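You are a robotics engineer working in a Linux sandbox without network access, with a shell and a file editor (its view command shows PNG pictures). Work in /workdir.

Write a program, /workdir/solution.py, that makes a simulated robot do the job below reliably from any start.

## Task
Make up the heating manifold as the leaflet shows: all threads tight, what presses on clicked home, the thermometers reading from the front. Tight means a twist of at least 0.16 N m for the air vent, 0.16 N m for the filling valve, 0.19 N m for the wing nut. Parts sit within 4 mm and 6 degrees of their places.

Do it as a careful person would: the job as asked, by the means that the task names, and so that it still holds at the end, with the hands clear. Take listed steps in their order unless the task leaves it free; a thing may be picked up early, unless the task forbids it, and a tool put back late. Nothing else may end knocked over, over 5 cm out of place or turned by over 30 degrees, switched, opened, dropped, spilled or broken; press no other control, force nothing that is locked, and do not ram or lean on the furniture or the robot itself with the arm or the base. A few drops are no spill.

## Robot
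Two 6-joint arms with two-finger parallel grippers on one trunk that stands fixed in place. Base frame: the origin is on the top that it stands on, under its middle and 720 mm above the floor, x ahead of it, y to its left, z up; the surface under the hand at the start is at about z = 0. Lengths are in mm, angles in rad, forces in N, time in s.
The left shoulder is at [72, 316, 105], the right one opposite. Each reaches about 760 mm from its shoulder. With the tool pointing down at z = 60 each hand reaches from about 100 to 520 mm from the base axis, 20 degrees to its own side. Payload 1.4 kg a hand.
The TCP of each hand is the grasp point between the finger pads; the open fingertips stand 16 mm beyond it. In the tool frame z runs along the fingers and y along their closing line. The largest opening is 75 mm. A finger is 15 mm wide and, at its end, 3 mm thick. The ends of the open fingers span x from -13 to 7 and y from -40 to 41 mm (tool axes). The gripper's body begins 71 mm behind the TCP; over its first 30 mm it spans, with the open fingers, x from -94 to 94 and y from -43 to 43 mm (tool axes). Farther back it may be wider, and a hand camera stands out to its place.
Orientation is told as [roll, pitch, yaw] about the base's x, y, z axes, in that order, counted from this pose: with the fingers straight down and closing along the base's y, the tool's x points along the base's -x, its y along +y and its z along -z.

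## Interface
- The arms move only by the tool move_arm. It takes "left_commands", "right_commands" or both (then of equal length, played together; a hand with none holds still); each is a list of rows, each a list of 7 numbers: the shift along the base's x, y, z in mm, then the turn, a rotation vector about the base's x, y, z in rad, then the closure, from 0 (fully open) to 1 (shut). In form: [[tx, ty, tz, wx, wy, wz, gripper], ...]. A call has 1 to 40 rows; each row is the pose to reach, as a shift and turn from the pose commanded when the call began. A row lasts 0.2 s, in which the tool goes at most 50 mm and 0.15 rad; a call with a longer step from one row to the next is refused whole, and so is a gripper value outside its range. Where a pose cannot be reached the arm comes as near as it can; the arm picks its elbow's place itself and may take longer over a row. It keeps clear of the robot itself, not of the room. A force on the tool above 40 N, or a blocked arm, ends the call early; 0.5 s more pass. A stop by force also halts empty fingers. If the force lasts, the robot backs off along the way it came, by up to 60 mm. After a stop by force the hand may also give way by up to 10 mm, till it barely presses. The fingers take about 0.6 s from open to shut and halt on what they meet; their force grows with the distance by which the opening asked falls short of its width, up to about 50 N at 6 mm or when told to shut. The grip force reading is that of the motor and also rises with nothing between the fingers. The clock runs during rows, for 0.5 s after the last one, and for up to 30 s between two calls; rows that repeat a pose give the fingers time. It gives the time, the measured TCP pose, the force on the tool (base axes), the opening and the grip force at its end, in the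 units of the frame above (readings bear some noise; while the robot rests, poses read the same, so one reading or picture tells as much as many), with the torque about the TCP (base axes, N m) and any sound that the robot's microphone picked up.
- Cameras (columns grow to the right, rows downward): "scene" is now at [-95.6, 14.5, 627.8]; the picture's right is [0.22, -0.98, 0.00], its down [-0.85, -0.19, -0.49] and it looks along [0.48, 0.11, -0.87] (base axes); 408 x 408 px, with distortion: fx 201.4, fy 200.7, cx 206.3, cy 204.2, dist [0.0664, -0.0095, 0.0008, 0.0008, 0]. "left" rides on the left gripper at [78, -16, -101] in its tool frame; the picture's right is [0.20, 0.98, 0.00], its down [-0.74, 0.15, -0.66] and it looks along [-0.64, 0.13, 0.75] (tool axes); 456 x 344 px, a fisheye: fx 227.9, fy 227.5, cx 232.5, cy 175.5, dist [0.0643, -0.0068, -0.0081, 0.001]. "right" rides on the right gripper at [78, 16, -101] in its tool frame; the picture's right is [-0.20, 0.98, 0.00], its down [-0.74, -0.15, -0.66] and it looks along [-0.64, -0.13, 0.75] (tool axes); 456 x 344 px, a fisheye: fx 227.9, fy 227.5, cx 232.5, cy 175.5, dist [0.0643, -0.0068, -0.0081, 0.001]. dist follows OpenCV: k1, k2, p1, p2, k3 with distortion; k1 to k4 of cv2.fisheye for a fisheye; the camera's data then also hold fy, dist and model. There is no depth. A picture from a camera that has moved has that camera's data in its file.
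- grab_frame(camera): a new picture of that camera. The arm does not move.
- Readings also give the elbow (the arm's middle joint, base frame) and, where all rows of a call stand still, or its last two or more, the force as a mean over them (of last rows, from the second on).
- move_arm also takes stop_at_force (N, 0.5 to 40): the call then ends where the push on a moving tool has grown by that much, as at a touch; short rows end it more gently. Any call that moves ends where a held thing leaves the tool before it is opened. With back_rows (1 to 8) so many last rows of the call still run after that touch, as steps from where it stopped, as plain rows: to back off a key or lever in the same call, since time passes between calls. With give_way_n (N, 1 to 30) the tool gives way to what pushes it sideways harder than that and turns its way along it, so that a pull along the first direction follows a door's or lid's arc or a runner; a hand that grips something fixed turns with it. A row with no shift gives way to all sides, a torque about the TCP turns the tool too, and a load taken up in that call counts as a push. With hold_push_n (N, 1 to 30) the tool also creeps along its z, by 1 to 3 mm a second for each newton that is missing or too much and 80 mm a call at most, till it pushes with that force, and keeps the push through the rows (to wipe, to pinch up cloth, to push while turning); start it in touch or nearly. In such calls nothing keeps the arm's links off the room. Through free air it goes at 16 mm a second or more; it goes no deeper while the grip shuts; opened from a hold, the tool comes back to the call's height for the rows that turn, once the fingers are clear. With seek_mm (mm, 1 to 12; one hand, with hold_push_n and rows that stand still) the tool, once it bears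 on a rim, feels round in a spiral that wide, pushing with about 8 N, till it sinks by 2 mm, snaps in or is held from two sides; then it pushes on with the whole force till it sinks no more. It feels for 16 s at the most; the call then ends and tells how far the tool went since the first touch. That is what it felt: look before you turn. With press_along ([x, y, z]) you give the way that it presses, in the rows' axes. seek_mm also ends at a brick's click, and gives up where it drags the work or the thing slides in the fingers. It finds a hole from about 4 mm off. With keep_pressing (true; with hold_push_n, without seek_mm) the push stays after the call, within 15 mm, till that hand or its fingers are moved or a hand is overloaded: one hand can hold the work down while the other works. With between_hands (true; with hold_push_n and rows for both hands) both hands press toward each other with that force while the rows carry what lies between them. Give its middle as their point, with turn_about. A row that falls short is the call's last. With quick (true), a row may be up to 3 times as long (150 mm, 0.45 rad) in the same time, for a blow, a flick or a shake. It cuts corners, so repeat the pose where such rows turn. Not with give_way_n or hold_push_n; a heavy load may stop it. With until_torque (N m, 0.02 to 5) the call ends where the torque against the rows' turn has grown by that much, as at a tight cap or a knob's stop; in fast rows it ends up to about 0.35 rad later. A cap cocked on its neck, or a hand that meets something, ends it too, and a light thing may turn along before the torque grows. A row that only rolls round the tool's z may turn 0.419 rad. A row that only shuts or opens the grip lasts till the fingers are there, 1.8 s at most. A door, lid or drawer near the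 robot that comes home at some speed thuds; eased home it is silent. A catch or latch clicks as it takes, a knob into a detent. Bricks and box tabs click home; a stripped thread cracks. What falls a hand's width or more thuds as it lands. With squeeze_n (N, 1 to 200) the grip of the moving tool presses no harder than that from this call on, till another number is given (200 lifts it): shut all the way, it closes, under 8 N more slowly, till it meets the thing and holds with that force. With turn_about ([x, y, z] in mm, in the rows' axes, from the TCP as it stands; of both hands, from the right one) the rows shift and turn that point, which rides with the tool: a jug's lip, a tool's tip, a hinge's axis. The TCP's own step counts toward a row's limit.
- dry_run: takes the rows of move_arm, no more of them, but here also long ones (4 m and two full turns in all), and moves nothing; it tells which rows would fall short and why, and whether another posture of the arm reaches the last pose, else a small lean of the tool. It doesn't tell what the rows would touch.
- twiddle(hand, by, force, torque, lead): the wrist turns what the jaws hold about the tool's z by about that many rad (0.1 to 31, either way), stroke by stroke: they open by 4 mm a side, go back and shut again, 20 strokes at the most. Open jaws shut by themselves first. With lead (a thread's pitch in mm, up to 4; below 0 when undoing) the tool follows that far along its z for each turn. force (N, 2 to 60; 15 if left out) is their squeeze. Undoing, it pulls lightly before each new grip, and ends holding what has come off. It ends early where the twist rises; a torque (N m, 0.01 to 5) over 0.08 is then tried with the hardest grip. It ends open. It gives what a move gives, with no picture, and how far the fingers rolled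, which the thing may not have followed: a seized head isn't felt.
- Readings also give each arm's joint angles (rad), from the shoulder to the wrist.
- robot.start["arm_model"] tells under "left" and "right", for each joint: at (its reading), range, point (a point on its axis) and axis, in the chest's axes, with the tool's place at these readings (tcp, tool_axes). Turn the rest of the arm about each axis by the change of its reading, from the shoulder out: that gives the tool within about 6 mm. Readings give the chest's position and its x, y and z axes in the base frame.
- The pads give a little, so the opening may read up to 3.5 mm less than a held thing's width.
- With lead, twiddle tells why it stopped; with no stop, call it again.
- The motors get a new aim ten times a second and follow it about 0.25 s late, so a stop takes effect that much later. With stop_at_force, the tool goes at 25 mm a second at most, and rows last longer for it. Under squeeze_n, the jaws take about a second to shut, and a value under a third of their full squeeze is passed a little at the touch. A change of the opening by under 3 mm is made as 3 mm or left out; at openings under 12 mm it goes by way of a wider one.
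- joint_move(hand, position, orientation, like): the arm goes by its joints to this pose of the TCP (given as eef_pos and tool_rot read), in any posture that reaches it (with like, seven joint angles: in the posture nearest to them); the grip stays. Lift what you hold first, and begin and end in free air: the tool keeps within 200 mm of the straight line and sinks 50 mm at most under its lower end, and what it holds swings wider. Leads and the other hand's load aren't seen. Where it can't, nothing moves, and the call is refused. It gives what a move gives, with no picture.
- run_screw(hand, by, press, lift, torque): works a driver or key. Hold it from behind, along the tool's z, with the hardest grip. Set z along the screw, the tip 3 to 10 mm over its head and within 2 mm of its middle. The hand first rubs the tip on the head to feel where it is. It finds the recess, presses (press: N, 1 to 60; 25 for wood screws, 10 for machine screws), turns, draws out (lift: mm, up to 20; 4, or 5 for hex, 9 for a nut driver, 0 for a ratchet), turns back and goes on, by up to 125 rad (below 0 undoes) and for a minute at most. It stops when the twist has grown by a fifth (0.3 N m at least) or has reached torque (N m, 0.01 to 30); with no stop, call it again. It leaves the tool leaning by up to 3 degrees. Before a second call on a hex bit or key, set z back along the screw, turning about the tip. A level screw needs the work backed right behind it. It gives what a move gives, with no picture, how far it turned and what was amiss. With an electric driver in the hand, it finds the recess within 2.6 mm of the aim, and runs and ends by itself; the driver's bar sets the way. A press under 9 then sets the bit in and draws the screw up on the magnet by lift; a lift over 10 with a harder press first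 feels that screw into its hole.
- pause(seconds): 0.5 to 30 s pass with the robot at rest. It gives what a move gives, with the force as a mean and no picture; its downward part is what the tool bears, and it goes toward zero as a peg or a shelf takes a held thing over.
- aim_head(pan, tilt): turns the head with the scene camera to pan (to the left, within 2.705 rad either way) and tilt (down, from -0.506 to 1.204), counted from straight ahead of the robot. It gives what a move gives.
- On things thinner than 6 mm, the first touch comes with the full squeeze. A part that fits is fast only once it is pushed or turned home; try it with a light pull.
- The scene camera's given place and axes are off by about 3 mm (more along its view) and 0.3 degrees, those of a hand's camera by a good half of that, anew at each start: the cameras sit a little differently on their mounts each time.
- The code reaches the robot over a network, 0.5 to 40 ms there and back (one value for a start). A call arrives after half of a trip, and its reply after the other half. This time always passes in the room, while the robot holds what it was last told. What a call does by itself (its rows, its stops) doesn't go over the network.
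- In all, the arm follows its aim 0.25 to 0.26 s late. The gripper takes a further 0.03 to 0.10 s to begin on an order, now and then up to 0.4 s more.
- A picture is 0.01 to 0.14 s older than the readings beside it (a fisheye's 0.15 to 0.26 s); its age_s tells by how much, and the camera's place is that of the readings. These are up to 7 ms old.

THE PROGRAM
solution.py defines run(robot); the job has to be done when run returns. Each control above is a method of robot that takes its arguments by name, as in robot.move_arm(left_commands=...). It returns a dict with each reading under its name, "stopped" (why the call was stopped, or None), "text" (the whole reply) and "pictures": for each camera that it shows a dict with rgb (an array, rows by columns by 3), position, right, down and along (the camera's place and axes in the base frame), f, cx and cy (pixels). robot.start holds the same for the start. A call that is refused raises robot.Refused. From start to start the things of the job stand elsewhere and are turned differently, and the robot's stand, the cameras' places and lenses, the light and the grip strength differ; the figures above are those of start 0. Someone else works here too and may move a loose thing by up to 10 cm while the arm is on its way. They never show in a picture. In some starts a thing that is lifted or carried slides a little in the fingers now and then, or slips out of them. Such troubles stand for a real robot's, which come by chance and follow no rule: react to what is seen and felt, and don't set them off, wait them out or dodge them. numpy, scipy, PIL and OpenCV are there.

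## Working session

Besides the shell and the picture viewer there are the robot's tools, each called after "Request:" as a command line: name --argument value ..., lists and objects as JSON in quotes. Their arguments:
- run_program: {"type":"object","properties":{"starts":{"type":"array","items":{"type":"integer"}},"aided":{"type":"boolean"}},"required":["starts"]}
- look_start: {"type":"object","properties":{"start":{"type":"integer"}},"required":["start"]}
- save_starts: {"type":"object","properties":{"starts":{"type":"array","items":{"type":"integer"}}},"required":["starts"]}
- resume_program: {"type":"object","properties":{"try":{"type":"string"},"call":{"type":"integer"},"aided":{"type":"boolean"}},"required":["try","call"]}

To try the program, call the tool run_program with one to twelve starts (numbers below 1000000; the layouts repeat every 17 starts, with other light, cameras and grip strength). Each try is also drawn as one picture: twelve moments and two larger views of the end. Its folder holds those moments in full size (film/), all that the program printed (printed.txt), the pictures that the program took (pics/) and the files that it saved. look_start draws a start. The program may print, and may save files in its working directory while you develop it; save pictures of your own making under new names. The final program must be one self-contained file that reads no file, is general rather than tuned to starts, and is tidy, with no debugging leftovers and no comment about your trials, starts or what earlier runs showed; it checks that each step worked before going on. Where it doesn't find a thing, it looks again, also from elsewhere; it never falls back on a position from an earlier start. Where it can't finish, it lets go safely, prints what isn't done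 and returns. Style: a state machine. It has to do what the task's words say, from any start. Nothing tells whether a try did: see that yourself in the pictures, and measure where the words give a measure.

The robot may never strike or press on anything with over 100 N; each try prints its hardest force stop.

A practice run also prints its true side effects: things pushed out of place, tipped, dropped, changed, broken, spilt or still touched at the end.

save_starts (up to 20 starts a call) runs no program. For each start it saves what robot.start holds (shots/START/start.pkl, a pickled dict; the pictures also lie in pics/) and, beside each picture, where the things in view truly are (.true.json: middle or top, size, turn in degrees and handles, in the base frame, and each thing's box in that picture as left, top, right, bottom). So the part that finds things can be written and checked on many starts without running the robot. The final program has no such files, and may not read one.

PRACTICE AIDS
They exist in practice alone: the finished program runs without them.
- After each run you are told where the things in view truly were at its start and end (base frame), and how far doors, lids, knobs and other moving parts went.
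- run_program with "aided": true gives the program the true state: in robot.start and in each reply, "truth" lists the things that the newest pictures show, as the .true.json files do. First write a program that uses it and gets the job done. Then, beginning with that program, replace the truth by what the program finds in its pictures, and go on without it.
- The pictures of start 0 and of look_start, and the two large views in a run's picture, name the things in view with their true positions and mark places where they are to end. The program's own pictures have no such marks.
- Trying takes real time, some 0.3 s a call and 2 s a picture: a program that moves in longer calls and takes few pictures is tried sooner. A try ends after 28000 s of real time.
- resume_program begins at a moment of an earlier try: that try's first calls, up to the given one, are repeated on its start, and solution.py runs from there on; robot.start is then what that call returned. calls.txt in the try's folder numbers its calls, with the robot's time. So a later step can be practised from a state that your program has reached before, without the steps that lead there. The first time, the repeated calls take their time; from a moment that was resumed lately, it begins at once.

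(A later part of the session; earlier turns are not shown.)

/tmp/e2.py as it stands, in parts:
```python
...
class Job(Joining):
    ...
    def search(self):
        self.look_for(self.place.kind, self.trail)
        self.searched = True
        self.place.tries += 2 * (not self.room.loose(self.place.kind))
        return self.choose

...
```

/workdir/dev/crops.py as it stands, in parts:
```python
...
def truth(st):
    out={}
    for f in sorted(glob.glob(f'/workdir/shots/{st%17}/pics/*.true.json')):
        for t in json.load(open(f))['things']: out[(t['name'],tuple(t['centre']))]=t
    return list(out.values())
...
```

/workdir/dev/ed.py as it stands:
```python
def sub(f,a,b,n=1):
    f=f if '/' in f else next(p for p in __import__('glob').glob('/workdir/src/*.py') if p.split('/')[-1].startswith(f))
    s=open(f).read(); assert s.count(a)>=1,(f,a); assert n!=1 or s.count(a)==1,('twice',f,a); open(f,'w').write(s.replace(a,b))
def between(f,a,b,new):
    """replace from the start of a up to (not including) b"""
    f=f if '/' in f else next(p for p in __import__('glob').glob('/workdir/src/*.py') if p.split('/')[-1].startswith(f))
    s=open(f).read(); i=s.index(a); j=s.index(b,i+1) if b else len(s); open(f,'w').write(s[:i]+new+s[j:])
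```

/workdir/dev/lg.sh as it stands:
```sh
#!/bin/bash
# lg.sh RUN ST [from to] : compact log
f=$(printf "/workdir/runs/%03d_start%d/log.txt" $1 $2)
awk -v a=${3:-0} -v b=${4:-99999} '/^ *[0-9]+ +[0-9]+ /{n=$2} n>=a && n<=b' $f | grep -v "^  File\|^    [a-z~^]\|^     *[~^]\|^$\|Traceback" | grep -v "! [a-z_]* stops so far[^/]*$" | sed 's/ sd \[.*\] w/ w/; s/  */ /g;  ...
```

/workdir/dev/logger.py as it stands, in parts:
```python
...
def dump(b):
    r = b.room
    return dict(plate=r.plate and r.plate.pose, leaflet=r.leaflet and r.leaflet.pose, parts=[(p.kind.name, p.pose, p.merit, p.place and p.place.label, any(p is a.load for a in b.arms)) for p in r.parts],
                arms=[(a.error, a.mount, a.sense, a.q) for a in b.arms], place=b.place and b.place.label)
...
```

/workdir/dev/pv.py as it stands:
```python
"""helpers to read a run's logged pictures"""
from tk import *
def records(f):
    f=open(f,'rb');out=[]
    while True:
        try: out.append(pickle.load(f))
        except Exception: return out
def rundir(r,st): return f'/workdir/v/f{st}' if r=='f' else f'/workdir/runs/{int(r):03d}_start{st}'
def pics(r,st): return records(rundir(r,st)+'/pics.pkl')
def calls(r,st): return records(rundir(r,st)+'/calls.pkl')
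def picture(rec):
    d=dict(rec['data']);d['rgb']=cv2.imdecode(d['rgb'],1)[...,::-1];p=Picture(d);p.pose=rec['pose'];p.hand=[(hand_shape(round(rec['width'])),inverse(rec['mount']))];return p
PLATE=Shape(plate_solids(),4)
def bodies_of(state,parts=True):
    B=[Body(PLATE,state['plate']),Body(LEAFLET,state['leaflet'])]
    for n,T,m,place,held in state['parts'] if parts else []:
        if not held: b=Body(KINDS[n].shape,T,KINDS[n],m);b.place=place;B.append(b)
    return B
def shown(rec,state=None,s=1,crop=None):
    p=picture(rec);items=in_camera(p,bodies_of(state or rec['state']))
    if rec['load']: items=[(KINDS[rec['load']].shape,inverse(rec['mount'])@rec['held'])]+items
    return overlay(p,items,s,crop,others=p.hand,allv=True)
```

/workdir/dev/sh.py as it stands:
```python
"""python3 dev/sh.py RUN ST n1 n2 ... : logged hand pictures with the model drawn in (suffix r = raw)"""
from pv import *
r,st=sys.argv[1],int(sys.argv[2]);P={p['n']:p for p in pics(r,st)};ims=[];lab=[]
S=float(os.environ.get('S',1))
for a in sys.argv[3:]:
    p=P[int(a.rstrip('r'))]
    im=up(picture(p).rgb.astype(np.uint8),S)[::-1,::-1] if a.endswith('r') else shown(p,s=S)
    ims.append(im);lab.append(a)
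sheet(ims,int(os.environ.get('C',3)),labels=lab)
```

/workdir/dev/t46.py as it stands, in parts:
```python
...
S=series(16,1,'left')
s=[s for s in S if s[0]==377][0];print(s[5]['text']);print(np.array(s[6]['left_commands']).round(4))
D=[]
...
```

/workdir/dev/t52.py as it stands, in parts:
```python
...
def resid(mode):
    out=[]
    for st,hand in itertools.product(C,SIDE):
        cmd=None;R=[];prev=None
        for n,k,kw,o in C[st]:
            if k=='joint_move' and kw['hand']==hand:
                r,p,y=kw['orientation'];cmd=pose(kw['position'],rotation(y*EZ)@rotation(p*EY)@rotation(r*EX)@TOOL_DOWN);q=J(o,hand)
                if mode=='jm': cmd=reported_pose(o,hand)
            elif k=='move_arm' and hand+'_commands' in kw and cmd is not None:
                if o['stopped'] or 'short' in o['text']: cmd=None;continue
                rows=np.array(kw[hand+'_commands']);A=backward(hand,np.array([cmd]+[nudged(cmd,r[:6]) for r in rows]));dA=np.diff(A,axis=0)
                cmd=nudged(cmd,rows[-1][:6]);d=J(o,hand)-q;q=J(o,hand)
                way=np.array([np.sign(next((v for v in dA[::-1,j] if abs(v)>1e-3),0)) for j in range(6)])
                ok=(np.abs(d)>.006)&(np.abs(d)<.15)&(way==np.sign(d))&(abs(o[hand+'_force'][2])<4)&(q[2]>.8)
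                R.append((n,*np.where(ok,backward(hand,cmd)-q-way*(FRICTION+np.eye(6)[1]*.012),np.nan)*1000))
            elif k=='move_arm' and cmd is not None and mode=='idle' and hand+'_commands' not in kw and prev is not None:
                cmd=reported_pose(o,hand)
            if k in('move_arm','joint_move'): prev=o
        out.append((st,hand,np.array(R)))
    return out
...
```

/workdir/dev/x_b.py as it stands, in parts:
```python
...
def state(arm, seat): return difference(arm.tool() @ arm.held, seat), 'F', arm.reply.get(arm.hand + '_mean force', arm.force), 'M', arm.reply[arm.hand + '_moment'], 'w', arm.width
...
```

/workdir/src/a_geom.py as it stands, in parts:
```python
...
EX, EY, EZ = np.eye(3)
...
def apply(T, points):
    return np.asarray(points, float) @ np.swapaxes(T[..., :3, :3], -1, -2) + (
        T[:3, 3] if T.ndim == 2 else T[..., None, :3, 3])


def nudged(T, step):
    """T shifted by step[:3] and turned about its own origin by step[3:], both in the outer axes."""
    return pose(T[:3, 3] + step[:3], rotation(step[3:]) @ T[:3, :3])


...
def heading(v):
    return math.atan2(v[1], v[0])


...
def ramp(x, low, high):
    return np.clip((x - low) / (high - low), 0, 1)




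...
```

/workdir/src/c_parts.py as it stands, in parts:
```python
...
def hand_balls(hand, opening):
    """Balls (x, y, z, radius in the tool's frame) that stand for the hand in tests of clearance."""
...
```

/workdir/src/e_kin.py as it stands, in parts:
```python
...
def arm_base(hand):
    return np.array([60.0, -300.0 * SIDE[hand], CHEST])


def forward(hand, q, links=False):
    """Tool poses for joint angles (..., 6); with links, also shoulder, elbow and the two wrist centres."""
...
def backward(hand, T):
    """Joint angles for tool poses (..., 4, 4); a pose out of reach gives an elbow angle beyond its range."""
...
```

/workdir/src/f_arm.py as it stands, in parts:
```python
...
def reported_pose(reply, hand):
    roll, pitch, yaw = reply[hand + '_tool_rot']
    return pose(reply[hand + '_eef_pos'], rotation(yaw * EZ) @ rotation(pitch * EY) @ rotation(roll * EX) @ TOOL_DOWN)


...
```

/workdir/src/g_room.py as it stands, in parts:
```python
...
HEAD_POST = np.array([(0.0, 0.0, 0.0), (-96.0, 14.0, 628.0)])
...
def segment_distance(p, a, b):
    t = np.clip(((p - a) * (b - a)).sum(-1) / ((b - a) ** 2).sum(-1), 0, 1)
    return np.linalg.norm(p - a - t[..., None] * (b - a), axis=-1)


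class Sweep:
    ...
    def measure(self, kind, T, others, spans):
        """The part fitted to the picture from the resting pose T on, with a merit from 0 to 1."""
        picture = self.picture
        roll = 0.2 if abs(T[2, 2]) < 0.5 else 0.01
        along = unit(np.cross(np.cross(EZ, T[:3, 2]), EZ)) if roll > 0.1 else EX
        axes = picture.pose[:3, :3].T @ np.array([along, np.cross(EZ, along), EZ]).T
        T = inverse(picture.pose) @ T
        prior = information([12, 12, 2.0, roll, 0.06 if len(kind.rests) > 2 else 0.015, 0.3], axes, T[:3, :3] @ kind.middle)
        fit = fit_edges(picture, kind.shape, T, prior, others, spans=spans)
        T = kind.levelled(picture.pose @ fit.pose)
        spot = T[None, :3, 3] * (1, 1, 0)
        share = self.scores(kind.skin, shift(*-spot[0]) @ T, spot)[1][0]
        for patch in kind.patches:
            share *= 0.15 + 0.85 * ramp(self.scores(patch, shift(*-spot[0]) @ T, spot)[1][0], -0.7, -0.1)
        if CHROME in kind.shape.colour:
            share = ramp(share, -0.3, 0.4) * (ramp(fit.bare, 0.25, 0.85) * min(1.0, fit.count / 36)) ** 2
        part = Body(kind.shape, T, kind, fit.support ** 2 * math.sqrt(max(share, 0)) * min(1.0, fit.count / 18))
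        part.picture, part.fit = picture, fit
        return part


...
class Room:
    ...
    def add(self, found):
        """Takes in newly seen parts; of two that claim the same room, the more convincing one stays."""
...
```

```bash
cd /workdir; PYTHONPATH=dev python3 - <<'E'
from ed import *
sub('g_',"share = ramp(share, -0.3, 0.4) * (ramp(fit.bare, 0.25, 0.85) * min(1.0, fit.count / 36)) ** 2","share *= (ramp(share, 0.1, 0.55) * ramp(fit.bare, 0.2, 0.7) * min(1.0, fit.count / 36)) ** 2")
E
W=200 dev/lg.sh 16 1 0 300 | grep -v "STATE\|checkpoint\|missing\|manifold sup\| hold \|SURVEYED" | sed -n 1,48p; cd dev; python3 - <<'E'
from crops import *
for st in range(17):
    T=truth(st);p=next(t for t in T if 'plate' in t['name']);o=[t for t in T if t['centre'][2]>-5 and t['size'][0]<450]
    ys=[t['centre'][1]-p['centre'][1] for t in o];b=[t for t in T if 'bar' in t['name']]
    print(st,p['centre'][:2],p['yaw'],'y %d %d'%(min(ys),max(ys)),'xmin %d'%min(t['centre'][0] for t in o),[(t['centre'][:2],t['yaw']) for t in b])
print({t['name'] for t in T})
E
```

```text
 243 122 SKIP ('unit', 'clamp', 'nut', 'thermo', 'valve', 'vent')
 243 122 CLEAR clamp [406 -309 8.53] 4.15
 270 127 remeasure clamp q .916 first 0 hidden False n 101 moved [-25.3 -68.4 2.0|-.005 -.000 .004]
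 270 127 TROUBLE the clamp lies otherwise than thought
 270 127 CLEAR clamp [538 -317 8.53] 4.2
 276 130 remeasure clamp q .909 first .909 hidden False n 134 moved [-1.9 1.2 1.7|-.002 -.002 .000]
 278 132 remeasure clamp q .876 first .876 hidden False n 130 moved [0.3 -0.1 -1.0|.004 .006 .005]
 289 139 grip clamp above -2.91 off [-2.2 1.2 -2.7|-.014 .008 .004] width 19.2 of 20 loose False
 300 147 set down clamp miss [-0.8 -3.4 -0.0|.003 -.000 -.007] above 2.22 F 2.93 lean 0
 303 150 remeasure clamp q .899 first .899 hidden False n 141 moved [-2.0 2.0 -1.0|.002 .004 .002]
 303 150 remeasure clamp q 0.89 first 0.89 hidden False n 133 moved [-0.1 0.9 1.9|.005 .001 .002]
 303 150 CLEAR red thermometer [416 186 13.1] 4.66
 310 155 remeasure filling valve q .663 first .663 hidden False n 22.7 moved [-1.8 5.5 -0.6|.001 -.001 .021]
 310 155 remeasure flow meter q 0 first 0 hidden True n 5.03 moved [-1.8 1.6 0.0|.000 .000 -.043]
 310 155 remeasure flow meter q .806 first .806 hidden False n 43.7 moved [-2.3 1.1 -2.1|.000 -.006 -.017]
 310 155 remeasure red thermometer q .871 first .871 hidden False n 80.8 moved [-1.4 -1.3 1.1|.003 -.005 -.033]
 310 155 dial 0.51 turn .279
 314 157 remeasure red thermometer q .958 first .958 hidden False n 86.7 moved [0.2 -2.3 -1.1|.001 .007 -.013]
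 314 157 dial .622 turn .017
 320 160 grip red thermometer above .167 off [0.2 0.3 0.2|-.025 -.002 -.004] width 38.8 of 40 loose False
 322 162 dial .635 turn 0
 325 165 dial .646 turn 0
 332 168 set down red thermometer miss [-0.8 2.4 0.0|.001 -.010 -.017] above 1.08 F 0.86 lean 0
 335 171 remeasure flow meter q .951 first .951 hidden False n 38.6 moved [2.0 -2.8 -3.0|-.000 -.012 .041]
 335 171 remeasure red thermometer q 0.87 first 0.87 hidden False n 80.3 moved [-0.7 0.3 0.5|.003 -.006 -.009]
 335 171 dial .543 turn .017
 335 171 PLAN red bar [210 188 26.4] merit 0.5 right cost 1.41 final True tilt .525
 346 176 remeasure red bar q .362 first .362 hidden False n 141 moved [2.7 1.6 -2.5|.013 .019 -.009]
 349 178 remeasure red bar q .266 first .266 hidden False n 135 moved [-0.5 -2.3 3.0|-.006 -.014 .004]
 357 183 grip red bar above 1.13 off [1.2 -2.3 0.6|-.019 -.007 .012] width 44.7 of 36 loose False
 360 185 TROUBLE the fingers did not close on the red bar as they should
 360 185 PLAN red bar [213 189 23.8] merit 0.5 left cost 1.43 final True tilt .507
 372 190 remeasure flow meter q .905 first .905 hidden False n 44.5 moved [1.2 -3.7 -2.8|-.005 -.002 .025]
 372 190 remeasure red bar q .568 first .568 hidden False n 229 moved [1.9 -1.0 2.2|-.012 -.006 -.007]
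 375 192 remeasure red bar q .602 first .602 hidden False n 247 moved [1.6 0.0 -0.4|-.003 -.010 .006]
 382 196 grip red bar above -4.04 off [-3.3 1.1 -2.7|-.040 -.044 .015] width 36.3 of 36 loose False
 388 201 SEEN [4.6 -2.6 53.1|-.053 -.072 -.006] view -1.42
 391 203 SEEN [2.3 -1.3 31.0|-.020 -.042 -.005] view -1.42
 401 209 steered [0.1 0.9 0.0|.003 .011 -.003] from [-1.1 0.2 0.0|.004 .020 .005]
 409 213 lowered [-1.9 -0.4 2.5|.015 .010 -.005] F -5.88
 409 214 SEEN [-0.8 0.3 2.1|.018 .012 -.003] view -1.44
 413 217 seated red bar sup .835 n 193 off [-0.5 1.2 0.6|.005 .013 -.004]
 413 217 DONE red bar
 413 217 PLAN blue bar [179 -309 25.9] merit .472 right cost 2 final True tilt .262
 418 220 ! dry_run right hand would fall short: row 14 (row 14: the arm would meet the robot's body; short by 46.0 mm and 0.0 rad; no clear posture reaches the last pose from here; it does with the to
 418 221 ! dry_run right hand would fall short: row 14, 15 (row 14: the arm would meet the robot's body; short by 6.0 mm and 0.0 rad; no clear posture reaches the last pose from here; it does with the
 418 222 ! dry_run right hand would fall short: row 15 (row 15: the arm would meet the robot's body; short by 48.0 mm and 0.0 rad; no clear posture reaches the last pose from here; it does with the to
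 418 223 ! dry_run right hand would fall short: row 15, 16 (row 15: the arm would meet the robot's body; short by 11.0 mm and .017 rad; no clear posture reaches the last pose from here; it does with tTraceback (most recent call last):
  File "<stdin>", line 3, in <module>
StopIteration
```

```bash
cd /workdir/dev; python3 - <<'E'
from crops import *
print({t['name'] for t in truth(0)})
for st in range(17):
    T=truth(st);p=next(t for t in T if 'base' in t['name'] or 'plate' in t['name'] or 'board' in t['name'] or 'mount' in t['name'] or 'leaflet' in t['name']);o=[t for t in T if t['centre'][2]>-5 and t['size'][0]<450]
    ys=[t['centre'][1]-p['centre'][1] for t in o];b=[t for t in T if 'bar' in t['name']]
    print(st,p['name'][:6],p['centre'][:2],'y %d %d'%(min(ys),max(ys)),'xmin %d'%min(t['centre'][0] for t in o),[(int(t['centre'][0]),int(t['centre'][1]),int(t['yaw'])) for t in b])
E
W=330 ./lg.sh 16 1 218 270 | grep -v "STATE\|checkpoint\|manifold sup\| hold " | sed 's/dry_run right hand would fall short: //; s/the arm would meet the robot.s body/BODY/; s/no clear posture reaches the last pose from here/NCP/' | cut -c1-200 | head -30
```

```text
{'flow meter', 'actuator', 'blue-ended bar', 'clamp', 'red-ended bar', 'red thermometer', 'control unit', 'wing nut'}
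 418 220 ! row 14 (row 14: BODY; short by 46.0 mm and 0.0 rad; NCP; it does with the tool turned by [-.192, .175, .035] rad about the base axes)
 418 221 ! row 14, 15 (row 14: BODY; short by 6.0 mm and 0.0 rad; NCP; it does with the tool turned by [-.192, .175, .035] rad about the base axes)
 418 222 ! row 15 (row 15: BODY; short by 48.0 mm and 0.0 rad; NCP; it does with the tool turned by [-.192, .175, .035] rad about the base axes)
 418 223 ! row 15, 16 (row 15: BODY; short by 11.0 mm and .017 rad; NCP; it does with the tool turned by [-.192, .175, .035] rad about the base axes)
 418 224 ! row 14, 15 (row 14: BODY; short by 7.0 mm and .017 rad; NCP; it does with the tool turned by [-.192, .175, .035] rad about the base axes)
 418 224 TROUBLE the right arm has no clear way
 418 224 PLAN blue bar [179 -309 25.9] merit .472 right cost 2.07 final True tilt .393
 418 225 ! row 14 (row 14: BODY; short by 45.0 mm and 0.0 rad; NCP; it does with the tool turned by [-.192, .175, 0.07] rad about the base axes)
 418 226 ! row 14, 15 (row 14: BODY; short by 8.0 mm and .035 rad; NCP; it does with the tool turned by [-.192, .175, 0.07] rad about the base axes)
 418 227 ! row 15 (row 15: BODY; short by 47.0 mm and 0.0 rad; NCP; it does with the tool turned by [-.192, .175, 0.07] rad about the base axes)
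 418 228 ! row 15, 16 (row 15: BODY; short by 12.0 mm and .052 rad; NCP; it does with the tool turned by [-.192, .175, 0.07] rad about the base axes)
 418 229 ! row 16 (row 16: BODY; short by 42.0 mm and 0.0 rad; NCP; it does with the tool turned by [-.192, .175, 0.07] rad about the base axes)
 418 229 TROUBLE the right arm has no clear way
 418 229 PLAN blue bar [179 -309 25.9] merit .472 right cost 3.26 final True tilt .131
 418 230 ! row 14 (row 14: BODY; short by 46.0 mm and 0.0 rad; NCP; it does with the tool turned by [-.175, .192, .017] rad about the base axes)
 418 231 ! row 14, 15 (row 14: BODY; short by 5.0 mm and 0.0 rad; NCP; it does with the tool turned by [-.175, .192, .017] rad about the base axes)
 418 232 ! row 15 (row 15: BODY; short by 48.0 mm and 0.0 rad; NCP; it does with the tool turned by [-.175, .192, .017] rad about the base axes)
 418 233 ! row 15, 16 (row 15: BODY; short by 8.0 mm and 0.0 rad; NCP; it does with the tool turned by [-.175, .192, .017] rad about the base axes)
 418 234 ! row 16 (row 16: BODY; short by 48.0 mm and 0.0 rad; NCP; it does with the tool turned by [-.175, .192, .017] rad about the base axes)
 418 234 TROUBLE the right arm has no clear way
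 418 234 PLAN blue bar [179 -309 25.9] merit .472 right cost 6.24 final False tilt .393
 418 235 ! row 8, 9 (row 8: BODY; short by 6.0 mm and .017 rad; NCP; it does with the tool turned by [0.0, .244, -.105] rad about the base axes)
 418 236 ! row 9, 10 (row 9: BODY; short by 15.0 mm and .035 rad; NCP; it does with the tool turned by [0.0, .244, -.105] rad about the base axes)
 418 237 ! row 10 (row 10: BODY; short by 43.0 mm and 0.0 rad; NCP; it does with the tool turned by [0.0, .244, -.105] rad about the base axes)
 418 238 ! row 10, 11 (row 10: BODY; short by 4.0 mm and 0.0 rad; NCP; it does with the tool turned by [0.0, .244, -.105] rad about the base axes)
 418 239 ! row 9, 10 (row 9: BODY; short by 8.0 mm and .035 rad; NCP; it does with the tool turned by [0.0, .244, -.105] rad about the base axes)
 418 239 TROUBLE the right arm has no clear way
 418 239 PLAN blue bar [179 -309 25.9] merit .472 right cost 6.35 final False tilt .262
 418 240 ! row 7, 8 (row 7: BODY; short by 3.0 mm and 0.0 rad; NCP; it does with the tool turned by [0.0, .244, -0.07] rad about the base axes)
 418 241 ! row 8, 9 (row 8: BODY; short by 6.0 mm and 0.0 rad; NCP; it does with the tool turned by [0.0, .244, -0.07] rad about the base axes)Traceback (most recent call last):
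  File "<stdin>", line 4, in <module>
StopIteration
```

```bash
cd /workdir/dev; cat > t64.py <<'E'
from pv import *
import re
bad=[];ok=[]
for d in sorted(glob.glob('/workdir/runs/01[2-6]_start*')):
    last=None
    for n,k,kw,o in records(d+'/calls.pkl'):
        if k=='dry_run' and last:
            hand='left' if 'left_commands' in kw else 'right';T0=reported_pose(last,hand);rows=kw[hand+'_commands']
            m=re.search(r'fall short: row ([\d, ]+) \(row (\d+): ([^;]*); short by ([\d.]+)',o['text']);F=[int(x) for x in m[1].split(',')] if m else []
            for i,r in enumerate(rows,1):
                if F and i>F[0]: break
                q=backward(hand,nudged(T0,np.array(r[:6])));rec=(d[-11:],n,hand,q,75*(1-r[6]))
                if i not in F: ok.append(rec)
                elif 'body' in m[3] or 'itself' in m[3]: bad.append(rec+(float(m[4]),))
                else: print('other',d[-11:],n,m[3])
        elif 'left_eef_pos' in o: last=o
pickle.dump((ok,bad),open('/workdir/v/guard.pkl','wb'));print(len(ok),len(bad))
def feats(hand,q,op):
    T,c=forward(hand,q,True);B=hand_balls(hand,round(op));p=apply(T,B[:,:3]);b=arm_base(hand)
    return [(segment_distance(p,b*(1,1,0),b*(1,1,.75))-B[:,3]).min(),(segment_distance(p,c[0],c[0]+EZ)-B[:,3]).min(),(segment_distance(p,c[0],c[1])-B[:,3]).min(),(segment_distance(p,*HEAD_POST)-B[:,3]).min(),(segment_distance(p,np.array([0,-300,50.]),np.array([0,300,50.]))-B[:,3]).min()]
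seen=set()
for d,n,hand,q,op,sh in bad:
    key=(d,tuple((q*6).round()))
    if key in seen: continue
    seen.add(key);print(d,n,hand[0],q.round(2),forward(hand,q)[:3,3].round(),'short',sh,np.round(feats(hand,q,op)))
F=np.array([feats(h,q,op) for _,_,h,q,op in ok])
for j in range(5): print(np.sort(F[:,j])[[0,3,10,30,100]].round())
E
timeout 300 python3 t64.py | cut -c1-170
```

```text
13245 35
/016_start1 220 r [-0.17 -0.59  2.61  1.15  1.31 -1.74] [ 179. -319.   27.] short 46.0 [ 69.  47.  47. 288. 133.]
/016_start1 221 r [-0.17 -0.61  2.44  1.35  1.31 -1.74] [ 179. -319.   72.] short 6.0 [ 82.  54.  54. 292. 147.]
/016_start1 225 r [-0.35 -0.51  2.59  1.2   1.21 -1.95] [ 179. -321.   26.] short 45.0 [ 70.  48.  48. 301. 134.]
/016_start1 226 r [-0.35 -0.55  2.42  1.4   1.21 -1.95] [ 179. -321.   71.] short 8.0 [ 82.  56.  56. 306. 147.]
/016_start1 230 r [ 0.03 -0.61  2.62  1.11  1.43 -1.53] [ 179. -316.   27.] short 46.0 [ 67.  46.  46. 275. 133.]
/016_start1 231 r [ 0.03 -0.64  2.45  1.31  1.43 -1.53] [ 179. -316.   72.] short 5.0 [ 80.  53.  53. 280. 146.]
/016_start1 235 r [ 0.08 -0.65  2.46  1.32  1.96  1.66] [ 181. -312.   71.] short 6.0 [ 76.  50.  51. 269. 142.]
/016_start1 237 r [ 0.08 -0.62  2.63  1.13  1.96  1.66] [ 181. -312.   26.] short 43.0 [ 67.  46.  46. 264. 128.]
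/016_start1 240 r [-0.12 -0.67  2.46  1.28  1.83  1.44] [ 181. -315.   72.] short 3.0 [ 77.  50.  51. 279. 143.]
/016_start1 242 r [-0.12 -0.65  2.63  1.09  1.83  1.44] [ 181. -315.   27.] short 45.0 [ 65.  48.  48. 274. 129.]
/016_start1 245 r [ 0.28 -0.55  2.62  1.18  2.07  1.89] [ 180. -310.   25.] short 46.0 [ 65.  46.  46. 255. 126.]
/016_start1 246 r [ 0.28 -0.58  2.45  1.39  2.07  1.89] [ 180. -310.   70.] short 14.0 [ 76.  51.  51. 261. 140.]
/016_start1 250 r [-0.32 -0.62  2.63  1.06  1.69  1.25] [ 180. -318.   27.] short 47.0 [ 64.  47.  47. 285. 129.]
/016_start1 254 r [-0.32 -0.65  2.45  1.25  1.69  1.25] [ 180. -318.   72.] short 4.0 [ 78.  51.  51. 290. 144.]
[ 76.  76.  80.  91. 115.]
[50. 51. 53. 64. 89.]
[51. 51. 53. 61. 74.]
[ 48.  55.  71.  82. 122.]
[ 61.  67.  78.  94. 130.]
```

```bash
cd /workdir/dev; W=170 ./lg.sh 16 1 250 330 | grep -v "STATE\|checkpoint\|manifold sup\|dry_run" | head -32; S=1 C=3 python3 sh.py 16 1 $(python3 -c "
from pv import *
print(*[p['n'] for p in pics(16,1) if 255<p['n']<300][:6])")
```

```text
 418 254 TROUBLE the right arm has no clear way
 418 254 PLAN blue bar [179 -309 25.9] merit .472 right cost 13.9 final False tilt 0.3
 424 257 remeasure blue bar q 0.57 first 0.57 hidden False n 211 moved [-2.4 0.1 2.3|-.002 .013 .003]
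 427 259 remeasure blue bar q .522 first .522 hidden False n 179 moved [0.1 0.5 -0.1|.002 -.003 -.001]
 444 268 grip blue bar above 3.83 off [0.6 3.7 2.1|-.125 -.041 .008] width 43.3 of 54 loose True
 467 277 set down blue bar miss [1.1 -2.5 -0.0|-.004 -.010 -.001] above 25.7 F 19.9 lean 0
 471 280 remeasure blue bar q .578 first .578 hidden False n 174 moved [3.5 -2.3 3.6|-.007 .004 .049]
 471 280 PLAN blue bar [127 -512 29.4] merit .472 right cost 1.54 final True tilt .266
 478 284 remeasure blue bar q .744 first .744 hidden False n 312 moved [0.2 0.8 0.3|-.002 -.003 -.006]
 481 286 remeasure blue bar q .755 first .755 hidden False n 286 moved [0.2 0.2 -0.0|-.003 .002 .004]
 486 289 grip blue bar above 0.15 off [0.3 -1.2 0.0|.002 .006 -.002] width 35.8 of 36 loose False
 489 291 hold blue bar sup .904 first .904 n 233 moved [-0.5 0.1 0.1|.001 -.000 .002] w 35.8
 499 295 hold blue bar sup .757 first .757 n 191 moved [-.081 .016 -.026 .002 -.002 -.002] w 35.8
 499 295 SEEN [1.8 5.3 45.6|.083 -.086 -.001] view 1.37
 501 297 hold blue bar sup .786 first .786 n 198 moved [-.057 -0.05 .075 .001 -.001 .001] w 35.8
 501 297 SEEN [0.5 2.8 28.0|.048 -.054 -.004] view 1.38
 511 303 steered [.058 0.11 -0 -0.02 .039 -.002] from [0.9 -1.4 -0.0|-.028 .031 .004]
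 518 307 lowered [-1.9 -1.4 1.0|-.006 -.010 .005] F -4.62
 518 308 hold blue bar sup 0.82 first 0.82 n 209 moved [-.099 .041 .067 -.001 -.001 -0] w 35.8
 518 308 SEEN [-1.0 -1.1 0.4|-.007 -.017 .001] view 1.41
 522 311 seated blue bar sup 0.85 n 262 off [-0.2 -0.7 0.5|-.002 .003 -.001]
 522 311 DONE blue bar
 522 311 PLAN flow meter 1 [321 198 25.3] merit .927 left cost .878 final True tilt .267
 534 316 remeasure flow meter q .978 first .978 hidden False n 61.5 moved [3.0 9.0 -0.5|.000 .003 -.111]
 534 316 remeasure flow meter q .845 first .845 hidden False n 56.1 moved [-0.6 0.8 -0.1|-.001 -.003 -.021]
 536 318 remeasure flow meter q .579 first .579 hidden False n 48.7 moved [0.1 0.1 0.3|-.002 -.003 -.040]
 542 321 grip flow meter above -.132 off [-1.5 0.1 0.3|.004 -.018 .005] width 27 of 28 loose False
 544 323 hold flow meter sup .868 first .868 n 33 moved [-0.4 0.4 -0.1|.000 -.022 -.000] w 27
 547 326 hold flow meter sup 0.96 first 0.96 n 33.2 moved [-.053 .073 -.066 -.001 -.001 0] w 27
 547 326 base sup .673 n 337 off [0.3 -0.2 0.1|-.001 -.002 .001]
 547 326 SEEN [3.1 -6.7 31.5|-.034 -.054 -.009] view -.379
 550 328 hold flow meter sup .865 first .865 n 33.5 moved [0.3 -0.0 -0.2|.001 .001 -.000] w 27
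```

View /workdir/v/a.png

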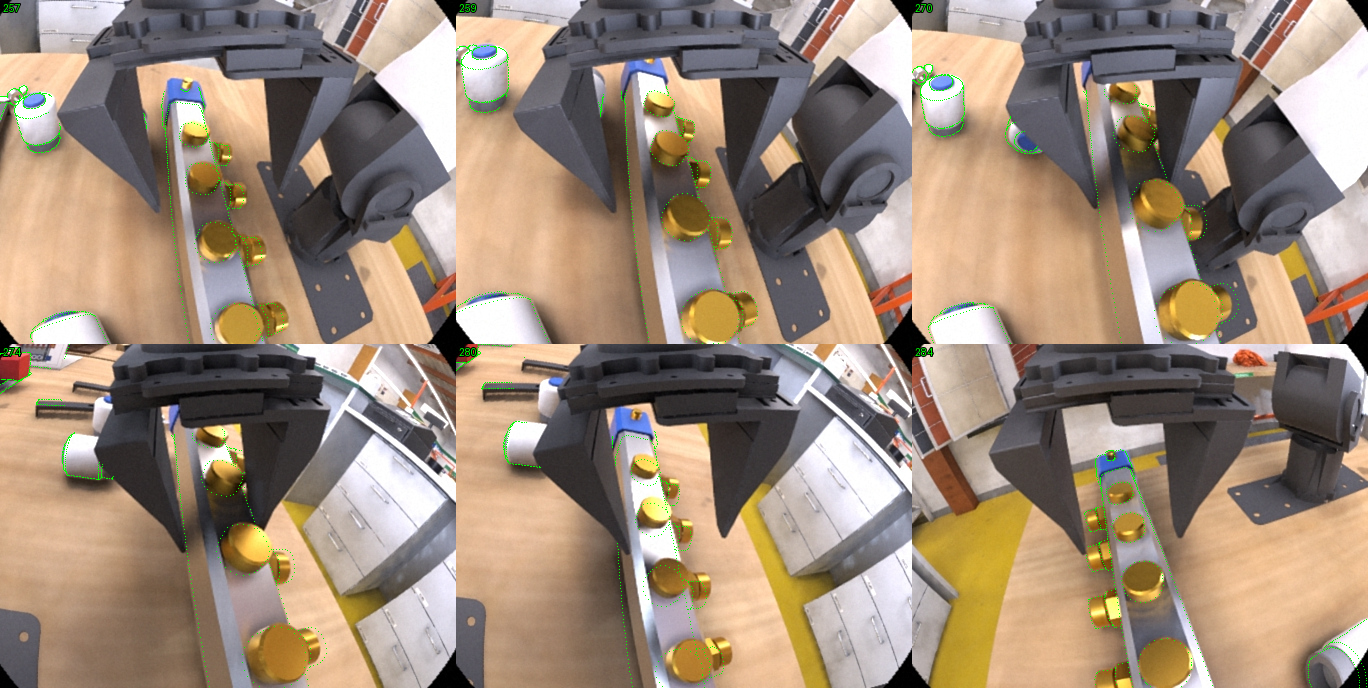

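```bash
cd /workdir/dev; python3 - <<'E'
from pv import *
for n,k,kw,o in calls(16,1):
    if 271<=n<=279 and k=='move_arm':
        r=np.array(kw['right_commands']);print(n,len(r),r[-1].round(2),'->',o['right_eef_pos'],np.array(o['right_tool_rot']),np.delete(o['right_joint angles'],2),o['right_force'],o['right_moment'])
E
python3 - <<'E'
import sys;sys.path.insert(0,'/workdir/dev')
from pv import *
for st in range(9):
    S=pickle.load(open(rundir(15,st)+'/state.pkl','rb'));print(st,S['plate'][:2,3].round(),round(heading(S['plate'][:3,0]),2),S['leaflet'][:2,3].round(),round(heading(S['leaflet'][:3,0]),2),[int(f(T[1,3] for n,T,m,*_ in S['parts'] if m>.62)) for f in(min,max)])
E
```

```text
272 40 [  13.57 -205.88   79.57   -0.35   -0.13    1.63    1.  ] -> [171.8, -495.8, 157.1] [-0.483 -0.227  0.056] [-0.791 -0.548  2.182  1.002  1.731 -0.831] [0.6, 0.7, -4.9] [0.09, -0.01, 0.02]
273 7 [-50.8  -11.04 -94.56   0.05   0.17  -0.09   1.  ] -> [123.0, -506.8, 68.0] [-0.459 -0.07  -0.026] [-0.939 -0.518  2.515  0.735  1.794 -0.942] [-0.3, -0.3, -3.5] [0.02, 0.02, -0.02]
275 9 [  1.76  -1.56 -20.25   0.08   0.06  -0.     1.  ] -> [124.4, -508.7, 42.4] [-0.377 -0.003 -0.03 ] [-0.935 -0.37   2.519  0.689  1.798 -0.941] [0.4, 1.8, -5.8] [0.06, 0.0, 0.02]
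276 13 [ -8.72  10.82 -20.69   0.1    0.08  -0.     1.  ] -> [121.4, -511.5, 36.3] [-0.349  0.054 -0.035] [-0.934 -0.297  2.498  0.693  1.826 -0.941] [-0.2, 4.2, 5.4] [-0.04, -0.21, 0.04]
277 20 [-11.74   8.35 -23.2    0.12   0.13  -0.01   1.  ] -> [116.7, -518.1, 31.0] [-0.311  0.153 -0.041] [-0.932 -0.175  2.442  0.721  1.881 -0.937] [1.2, 6.6, 19.5] [0.01, -0.78, -0.03]
278 4 [  8.5  -10.76  19.98  -0.07  -0.05  -0.     0.24] -> [114.8, -518.8, 29.6] [-0.31   0.173 -0.04 ] [-0.93  -0.161  2.443  0.717  1.897 -0.941] [0.5, 1.6, 1.7] [-0.14, -0.08, 0.01]
279 9 [-3.72  2.9  45.15 -0.14 -0.09  0.    0.24] -> [117.0, -519.2, 73.8] [-0.452  0.054 -0.049] [-0.925 -0.398  2.438  0.775  1.894 -0.941] [-0.4, -1.5, -1.3] [-0.05, -0.02, 0.01]
0 [399.  55.] 0.01 [602.   1.] 0.09 [-429, 647]
1 [404. -46.] -0.0 [620. -31.] -0.01 [-551, 426]
2 [401. -52.] -0.0 [595. -69.] -0.06 [-530, 362]
3 [406.   4.] 0.0 [603. -30.] 0.0 [-522, 483]
4 [ 403. -149.] 0.0 [ 608. -166.] 0.01 [-663, 327]
5 [404. 155.] 0.01 [597. 134.] 0.06 [-362, 594]
6 [402. -48.] 0.0 [591. -51.] 0.01 [-541, 412]
7 [401. -48.] -0.0 [571.   0.] -0.04 [-561, 393]
8 [397.  51.] 0.0 [598.  52.] 0.01 [-466, 508]
```

```bash
cd /workdir/dev; W=210 ./lg.sh 16 1 330 500 | grep -v "checkpoint\|manifold sup\|dry_run\|base sup\| hold \|scrub\|remeasure" | sed -n 1,46p
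```

```text
 557 332 steered [-0.01 -.062 0 -.022 -.001 .088] from [0.2 0.9 0.0|-.018 .003 .069]
 561 334 lowered [-0.4 0.8 7.1|.024 .001 -.088] F 3.89
 561 335 SEEN [-0.1 0.1 7.8|.025 -.002 -.087] view -.435
 573 343 lowered [1.3 -2.9 0.7|.034 .008 -.090] F 1.55
 573 344 SEEN [2.4 -0.7 0.2|.036 .000 -.088] view -.433
 573 344 STATE fasten
 576 345 press 8 F 5.58 z 56.4 
 577 346 press 11 F 7.4 z 55.6 
 579 347 press 14 F 11.1 z 54.7 
 580 348 press 17 F 18.4 z 54.3 
 581 349 ! move_arm heard: snap
 581 349 press 20 F 19.3 z 52.8 snap
 583 351 SEEN [2.5 -0.8 -1.5|-.003 -.031 -.085] view -.435
 588 353 STATE check
 588 354 seated flow meter sup 1 n 44 off [3.4 -1.2 -3.1|.002 -.004 .005]
 588 354 DONE flow meter 1
 588 354 STATE choose
 588 354 PLAN flow meter 2 [349 308 28.1] merit .876 left cost .522 final True tilt .393
 588 354 STATE pick
 595 357 dial 0.36 turn .681
 605 363 grip flow meter above -.301 off [-1.1 -2.2 0.1|.011 .005 -.010] width 26.5 of 28 loose False
 607 365 STATE offer
 614 369 SEEN [3.3 -0.1 27.8|-.036 -.047 .016] view -1.13
 617 371 SEEN [1.2 -0.8 19.0|-.030 -.023 .053] view -1.1
 632 377 steered [-3.5 2.2 0.0|.015 -.010 -.152] from [-0.7 0.3 0.0|.016 .005 -.053]
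 632 378 SEEN [4.7 -2.3 35.9|-.052 -.031 .153] view -1
 646 384 steered [-0.4 -0.6 0.0|-.009 -.018 -.081] from [-3.8 1.4 0.0|.014 -.012 -.154]
 646 385 SEEN [3.3 0.3 54.0|-.053 -.051 .089] view -1.06
 659 391 steered [-2.6 2.5 0.0|.001 -.029 -.091] from [-2.5 -1.3 0.0|-.006 -.021 -.090]
 665 393 lowered [4.6 -4.9 5.9|-.003 .028 .089] F 4.44
 665 394 SEEN [4.4 -3.7 7.1|.004 .026 .086] view -1.08
 667 396 SEEN [5.8 -5.2 16.3|-.013 .013 .089] view -1.08
 686 402 steered [-1.2 0.8 0.0|-.021 .010 .271] from [-5.3 4.8 0.0|.002 -.026 -.089]
 686 403 SEEN [3.3 -1.0 23.9|.001 -.045 -.267] view -1.41
 702 409 steered [1.5 -1.0 0.0|-.028 -.021 .082] from [-2.5 0.4 0.0|-.018 .016 .267]
 702 410 SEEN [1.2 -0.4 24.4|.002 -.009 -.087] view -1.24
 718 416 steered [4.9 -2.7 0.0|-.031 -.040 .070] from [-0.4 -0.3 0.0|-.022 -.020 .086]
 722 418 lowered [-2.5 1.6 8.3|.025 .031 -.068] F 7.67
 722 419 SEEN [-3.7 3.2 8.1|.018 .027 -.064] view -1.24
 744 433 lowered [-3.5 -6.8 7.6|-.013 .023 -.064] F 3.72
 744 434 SEEN [-1.2 -5.3 7.9|-.018 .020 -.062] view -1.24
 746 436 SEEN [-5.0 -2.3 8.2|-.013 .029 -.062] view -1.25
 763 442 steered [1.9 -1.2 0.0|-.006 -.035 -.176] from [5.1 1.0 0.0|.012 -.031 .062]
 763 443 SEEN [-2.2 0.5 9.8|.003 .033 .176] view -1
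 780 449 steered [0.6 0.0 0.0|.001 -.027 -.140] from [2.4 -1.8 0.0|-.007 -.037 -.176]
 784 451 lowered [0.8 -2.7 -0.1|.005 .032 .137] F 6.51
```

```bash
cd /workdir/dev; W=250 ./lg.sh 16 1 451 492 | grep -v "checkpoint\|manifold sup\|dry_run\|base sup\| hold \|scrub\|remeasure" | sed -n 1,30p;  for s in 5 7; do W=130 ./lg.sh 16 $s 300 900 | grep "steered\|lowered\|seated\|TROUBLE\|grip\|DONE" | cut -c1-120 | head -42; done
```

```text
 784 451 lowered [0.8 -2.7 -0.1|.005 .032 .137] F 6.51
 784 452 SEEN [1.6 -2.4 -0.4|.008 .033 .140] view -1.04
 784 452 STATE fasten
 787 453 press 8 F 6.35 z 56 
 788 454 press 11 F 8.6 z 55 
 789 455 press 14 F 13.8 z 54.5 
 791 456 press 17 F 17.4 z 53.7 
 792 457 press 20 F 20 z 51.7 
 793 458 press 23 F 22.5 z 52.5 
 795 459 press 26 F 25.8 z 50.7 
 796 460 press 29 F 27 z 45 
 797 461 ! move_arm left hand out of reach, approached as far as the arm can: row 4 (row 4: joint 4 at its end (1 is at the shoulder); short by 13.0 mm and .035 rad)
 797 461 TROUBLE the left arm was stopped (it fell short)
 797 461 STATE recover
 800 463 ! move_arm left hand out of reach, approached as far as the arm can: row 2 (row 2: joint 4 at its end (1 is at the shoulder); short by 9.0 mm and 0.0 rad)
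 800 464 STATE check
 800 465 seated flow meter sup .712 n 52 off [1.0 -1.5 0.9|-.037 -.025 .001]
 800 465 STATE choose
 800 465 PLAN flow meter 2 [460 -20.4 86.9] merit .876 right cost .408 final True tilt .351
 800 465 STATE pick
 803 466 ! move_arm stopped in row 5 (left hand): the held thing left the tool; the commanded pose is now the measured one
 803 466 TROUBLE the left arm was stopped (stopped in row 5 (left hand): the held thing left the tool; the commanded pose is now the measured one)
 803 466 STATE recover
 806 469 STATE check
 806 470 seated flow meter sup 0 n 0 off [1.0 -1.5 0.9|-.037 -.025 .001]
 806 470 STATE choose
 806 470 PLAN flow meter 2 [370 383 24.6] merit .868 left cost 1.35 final True tilt .405
 806 470 STATE pick
 814 476 dial 0 turn .017
 814 476 dial .146 turn 2.56
 527 302 seated flow meter sup .834 n 35.9 off [-1.0 -1.2 3.8|.035 .006 -.002]
 527 302 DONE flow meter 1
 539 310 grip flow meter above -.837 off [-1.6 0.8 -0.6|-.008 .004 .008] width 27 of 28 loose False
 549 317 steered [0.1 -0.2 0.0|.014 .009 .122] from [0.1 -0.2 0.0|.014 .009 .122]
 553 319 lowered [-0.5 1.0 6.7|-.012 -.005 -.122] F 4.52
 572 332 lowered [0.7 -1.8 0.0|-.033 .001 -.122] F 1.56
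 585 343 seated flow meter sup 1 n 38 off [0.5 -2.3 -2.2|-.014 -.000 .000]
 585 343 DONE flow meter 2
 597 351 grip flow meter above 0.87 off [-0.6 1.1 1.0|.011 -.011 .009] width 26.2 of 28 loose False
 608 358 steered [-0.2 -0.4 0.0|.011 .016 .174] from [-0.2 -0.4 0.0|.011 .016 .174]
 614 360 lowered [-0.8 0.5 6.3|-.010 -.013 -.176] F 4.09
 636 374 lowered [-0.2 -1.7 0.3|-.007 -.005 -.181] F 2.65
 649 385 seated flow meter sup 1 n 41.3 off [0.3 -1.2 -1.8|-.019 -.001 .000]
 649 385 DONE flow meter 3
 654 388 TROUBLE the flow meter lies otherwise than thought
 666 397 grip flow meter above 1.06 off [-0.5 1.1 1.1|.014 .000 -.019] width 27 of 28 loose False
 694 416 grip flow meter above -.278 off [-1.1 -0.8 -1.1|.006 .004 -.014] width 26.2 of 28 loose False
 725 435 grip flow meter above -.712 off [0.5 -1.0 -0.9|.010 -.019 .002] width 27 of 28 loose False
 750 448 steered [.025 -.022 0 .043 .034 .018] from [3.1 -1.9 0.0|.026 .013 -.076]
 754 450 lowered [-0.4 -0.7 0.5|-.038 -.023 -.019] F 1.82
 766 461 seated flow meter sup .927 n 32.4 off [0.5 -0.9 -0.8|-.032 -.021 -.002]
 766 461 DONE flow meter 4
 787 471 grip actuator above 1.26 off [0.7 -0.3 1.0|.005 .003 .007] width 38.8 of 40 loose False
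 830 495 grip actuator above 0.14 off [-1.2 0.5 0.3|.023 .010 -.011] width 38.5 of 40 loose False
 850 506 steered [-0.1 -0.3 0.0|.002 .024 .043] from [1.2 0.5 0.0|.001 .019 .016]
 855 508 lowered [0.2 0.3 9.2|.003 -.016 -.043] F 10.3
 875 520 lowered [-0.4 -2.1 1.9|.005 .006 -.049] F 3.48
 896 533 seated actuator sup .867 n 128 off [-0.2 -0.3 0.9|-.016 .006 -.002]
 896 533 DONE actuator 1
 915 543 grip actuator above .678 off [0.5 1.7 1.3|.004 .002 .007] width 38.8 of 40 loose False
 558 302 grip red thermometer above 1.23 off [0.1 1.6 1.2|-.012 .012 .006] width 38.9 of 40 loose False
 576 315 steered [-0.3 0.2 -0.0|-.004 .019 -.003] from [-1.2 2.9 -0.0|.015 .020 -.009]
 580 317 lowered [0.2 -1.6 6.3|-.000 -.012 .002] F 2.78
 596 329 seated red thermometer sup 1 n 54.7 off [0.5 -0.6 0.2|.007 -.011 .017]
 596 329 DONE red thermometer
 599 332 TROUBLE the blue thermometer lies otherwise than thought
 610 340 grip blue thermometer above .303 off [1.1 1.4 0.2|.009 -.002 -.005] width 38.5 of 40 loose False
 624 348 steered [-0.2 0.4 -0.0|.027 .004 .004] from [-0.1 -0.3 -0.0|.027 .006 .014]
 628 350 lowered [-0.7 -1.3 0.0|-.013 .013 -.008] F 2.41
 687 389 seated blue thermometer sup .967 n 56.5 off [0.0 -0.2 0.3|-.007 -.005 .014]
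 701 396 grip blue thermometer above -1.12 off [-0.6 -1.8 -1.0|.009 -.010 -.001] width 38.9 of 40 loose False
 751 435 seated blue thermometer sup 1 n 68.6 off [-0.1 -0.5 0.4|-.014 .001 -.002]
 759 442 grip blue thermometer above -.393 off [1.2 0.0 -0.5|-.001 -.001 -.008] width 38.9 of 40 loose False
 810 481 seated blue thermometer sup .954 n 62.1 off [0.5 -0.3 0.4|-.007 -.002 -.006]
 819 489 grip blue thermometer above -2.31 off [0.1 -1.6 -2.3|.005 -.003 .017] width 38.5 of 40 loose False
 869 528 seated blue thermometer sup .971 n 67.3 off [0.1 -0.6 0.1|-.008 -.002 -.011]
 877 535 grip blue thermometer above -.688 off [1.2 -0.3 -0.8|-.002 -.001 -.007] width 38.9 of 40 loose False
 927 574 seated blue thermometer sup .985 n 64.9 off [0.6 -0.5 0.7|.003 -.003 -.019]
```

```bash
cd /workdir/dev; W=150 ./lg.sh 16 7 317 329 | grep "press\|heard\|SEEN"; W=150 ./lg.sh 16 7 350 436 | grep "press\|heard\|SEEN" | cut -c1-100 | awk '{printf "%s; ", $0} END{print ""}' | sed 's/; *[0-9]* [0-9]* press/;/g'; for s in 0 1 3 5 7; do grep -h "heard" ../runs/016_start$s/log.txt | awk '{printf "%s:%s ",$2,$NF}'; echo; done; grep -i "thermo" ../runs/016_start7/printed.txt; ls ../runs/016_start7 | tr '\n' ' '
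```

```text
 580 318 SEEN [0.2 -0.6 6.9|.006 -.010 .006] view -.326
 583 319 press 8 F 8.21 z 66.2 
 584 320 press 11 F 9.91 z 65.4 
 585 321 press 14 F 13.1 z 64.1 
 587 322 press 17 F 15.7 z 63.1 
 588 323 press 20 F 19.1 z 61.8 
 589 324 ! move_arm heard: snap
 589 324 press 23 F 21.2 z 57.9 snap
 591 326 SEEN [-0.0 -0.5 0.4|.011 .003 .004] view -.326
 628 351 SEEN [-0.2 -1.2 -0.1|-.027 .010 -.006] view -1.14; 8 F 7.85 z 61.4 ; 11 F 11.6 z 61 ; 14 F 14.7 z 60.3 ; 17 F 18.4 z 59.6 ; 20 F 21.1 z 58.6 ; 23 F 23.4 z 57.3 ; 26 F 25.3 z 56.7 ; 29 F 27.2 z 53.6 ;  644 361 SEEN [-0.2 -1.4 -0.1|-.029 .004 .010] view -1.14; 8 F 8.24 z 61.2 ; 11 F 11.7 z 60.7 ; 14 F 14.2 z 60.6 ; 17 F 17.4 z 60.1 ; 20 F 20 z 59.1 ; 23 F 23.5 z 57.4 ; 26 F 26.4 z 57.2 ; 29 F 28.1 z 53.6 ; 32 F 30.5 z 53.3 ; 35 F 33.8 z 52.8 ;  661 373 SEEN [-0.1 -1.4 -0.1|-.029 .004 .010] view -1.14; 8 F 7.94 z 61 ; 11 F 11.7 z 60.5 ; 14 F 14.1 z 60.2 ; 17 F 16.9 z 59.7 ; 20 F 21 z 58.7 ; 23 F 23.2 z 57.9 ; 26 F 25.9 z 57.1 ; 29 F 28 z 53.6 ; 32 F 31.4 z 53.2 ; 35 F 34.7 z 52.9 ; 38 F 37.5 z 52.4 ;  681 386 SEEN [0.0 -1.4 0.0|-.027 .003 .008] view -1.14;  701 397 SEEN [-0.6 -0.1 0.5|-.000 -.008 .009] view 1.49; 8 F 5.67 z 60.9 ; 11 F 10 z 60.5 ; 14 F 13.2 z 60.1 ; 17 F 16 z 59.7 ; 20 F 19.8 z 59.2 ; 23 F 22.1 z 57.7 ; 26 F 24.2 z 54.5 ; 29 F 26.4 z 53.6 ;  714 407 SEEN [-0.6 -0.0 0.5|.000 -.008 -.008] view 1.49; 8 F 5.68 z 60.7 ; 11 F 10.1 z 60.4 ; 14 F 13.8 z 60.1 ; 17 F 17.1 z 59.5 ; 20 F 20.2 z 59.1 ; 23 F 23.3 z 57.2 ; 26 F 24.7 z 54.2 ; 29 F 27.6 z 53.5 ; 32 F 30.9 z 53.1 ; 35 F 33.9 z 52.9 ;  730 419 SEEN [-0.4 -0.1 0.4|-.001 -.009 -.008] view 1.5; 8 F 5.53 z 60.8 ; 11 F 8.96 z 60.4 ; 14 F 12.9 z 60 ; 17 F 16.5 z 59.4 ; 20 F 20.1 z 59.2 ; 23 F 22.9 z 57.4 ; 26 F 24.6 z 54.2 ; 29 F 27.2 z 53.7 ; 32 F 30.2 z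 53.3 ; 35 F 32.7 z 52.9 ; 38 F 36.1 z 52.5 ;  747 432 SEEN [-0.3 -0.2 0.5|-.003 -.008 -.008] view 1.5; 
242:snap 
349:snap 486:snap 
238:snap 
297:snap 338:snap 380:snap 456:snap 528:snap 
324:snap 
trouble: the red thermometer lies otherwise than thought
done: red thermometer
trouble: the blue thermometer lies otherwise than thought
not done: control unit, right clamp, left clamp, right wing nut, left wing nut, flow meter 1, flow meter 2, flow meter 3, flow meter 4, actuator 1, actuator 2, actuator 3, actuator 4, blue thermometer, filling valve, air vent
calls.pkl calls.txt ck_0188.bin ck_0262.bin ck_0290.bin ck_0329.bin film film.png log.txt pics pics.pkl printed.txt solution.py state.pkl 
```

```bash
cd /workdir/dev; python3 - <<'E'
from pv import *
for st in (1,3,0):
    t=0;last=None
    for n,k,kw,o in calls(16,st):
        if k=='joint_move':
            h=kw['hand'];print(st,n,h,'dt %.1f'%(o['t']-t),'q',((np.delete(o[h+'_joint angles'],2)-np.delete(last[h+'_joint angles'],2))*1000).round() if last else '',repr(o['text'][:60]))
        if 't' in o: t=o['t'];last=o
P=pics(16,1)[0];print({k:v for k,v in P['data'].items() if k!='rgb'})
E
sed -n 1,3p ../runs/016_start1/calls.txt | cut -c1-200
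```

```text
1 1 right dt 0.8 q  't: 0.8\nleft_eef_pos: [399.7, 292.3, 116.0]\nleft_tool_rot: [-'
1 3 left dt 0.8 q [1. 0. 0. 0. 0. 0.] 't: 5.3\nleft_eef_pos: [399.6, 292.1, 116.1]\nleft_tool_rot: [-'
1 464 left dt 0.8 q [ 2. -8. 12. -7. -3.  0.] 't: 800.4\nleft_eef_pos: [451.9, -23.1, 65.1]\nleft_tool_rot: ['
1 469 right dt 0.8 q [ 2.  1. -4. 16.  0.  0.] 't: 806.1\nleft_eef_pos: [449.7, -21.1, 79.3]\nleft_tool_rot: ['
1 473 left dt 0.8 q [  0.  -3. -42.   4.   0.   0.] 't: 808.5\nleft_eef_pos: [453.6, -24.2, 91.2]\nleft_tool_rot: ['
3 1 right dt 1.3 q  't: 1.3\nleft_eef_pos: [400.6, 291.1, 116.3]\nleft_tool_rot: [-'
3 3 left dt 0.7 q [ 2. -1.  0.  0.  0.  0.] 't: 5.9\nleft_eef_pos: [400.7, 291.0, 116.1]\nleft_tool_rot: [-'
3 188 left dt 0.8 q [ 0.  0.  0.  2. -2.  0.] 't: 353.1\nleft_eef_pos: [244.4, -56.4, 40.1]\nleft_tool_rot: ['
3 680 right dt 0.8 q [ 0. -2.  3.  5. -2.  0.] 't: 1175.1\nleft_eef_pos: [242.3, 585.5, 369.1]\nleft_tool_rot:'
0 1 right dt 0.8 q  't: 0.8\nleft_eef_pos: [182.4, 525.4, 117.1]\nleft_tool_rot: [-'
0 3 left dt 0.7 q [0. 0. 0. 0. 0. 0.] 't: 5.4\nleft_eef_pos: [182.4, 525.4, 117.1]\nleft_tool_rot: [-'
0 351 left dt 0.7 q [ -2.  -1.  -5. -14.  11.   2.] 't: 594.9\nleft_eef_pos: [191.1, 464.0, 107.5]\nleft_tool_rot: '
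{'position': array([ 186.5, -468.7,  353.3]), 'right': array([0.892, 0.42 , 0.165]), 'down': array([-0.181, -0.003,  0.984]), 'along': array([ 0.413, -0.908,  0.073]), 'f': 227.9, 'cx': 232.5, 'cy': 175.5, 'fy': 227.5, 'dist': array([ 0.064, -0.007, -0.008,  0.001]), 'model': 'fisheye', 'age_s': 0.17}
1 0.8 s joint_move
2 4.5 s move_arm
3 5.3 s joint_move
```

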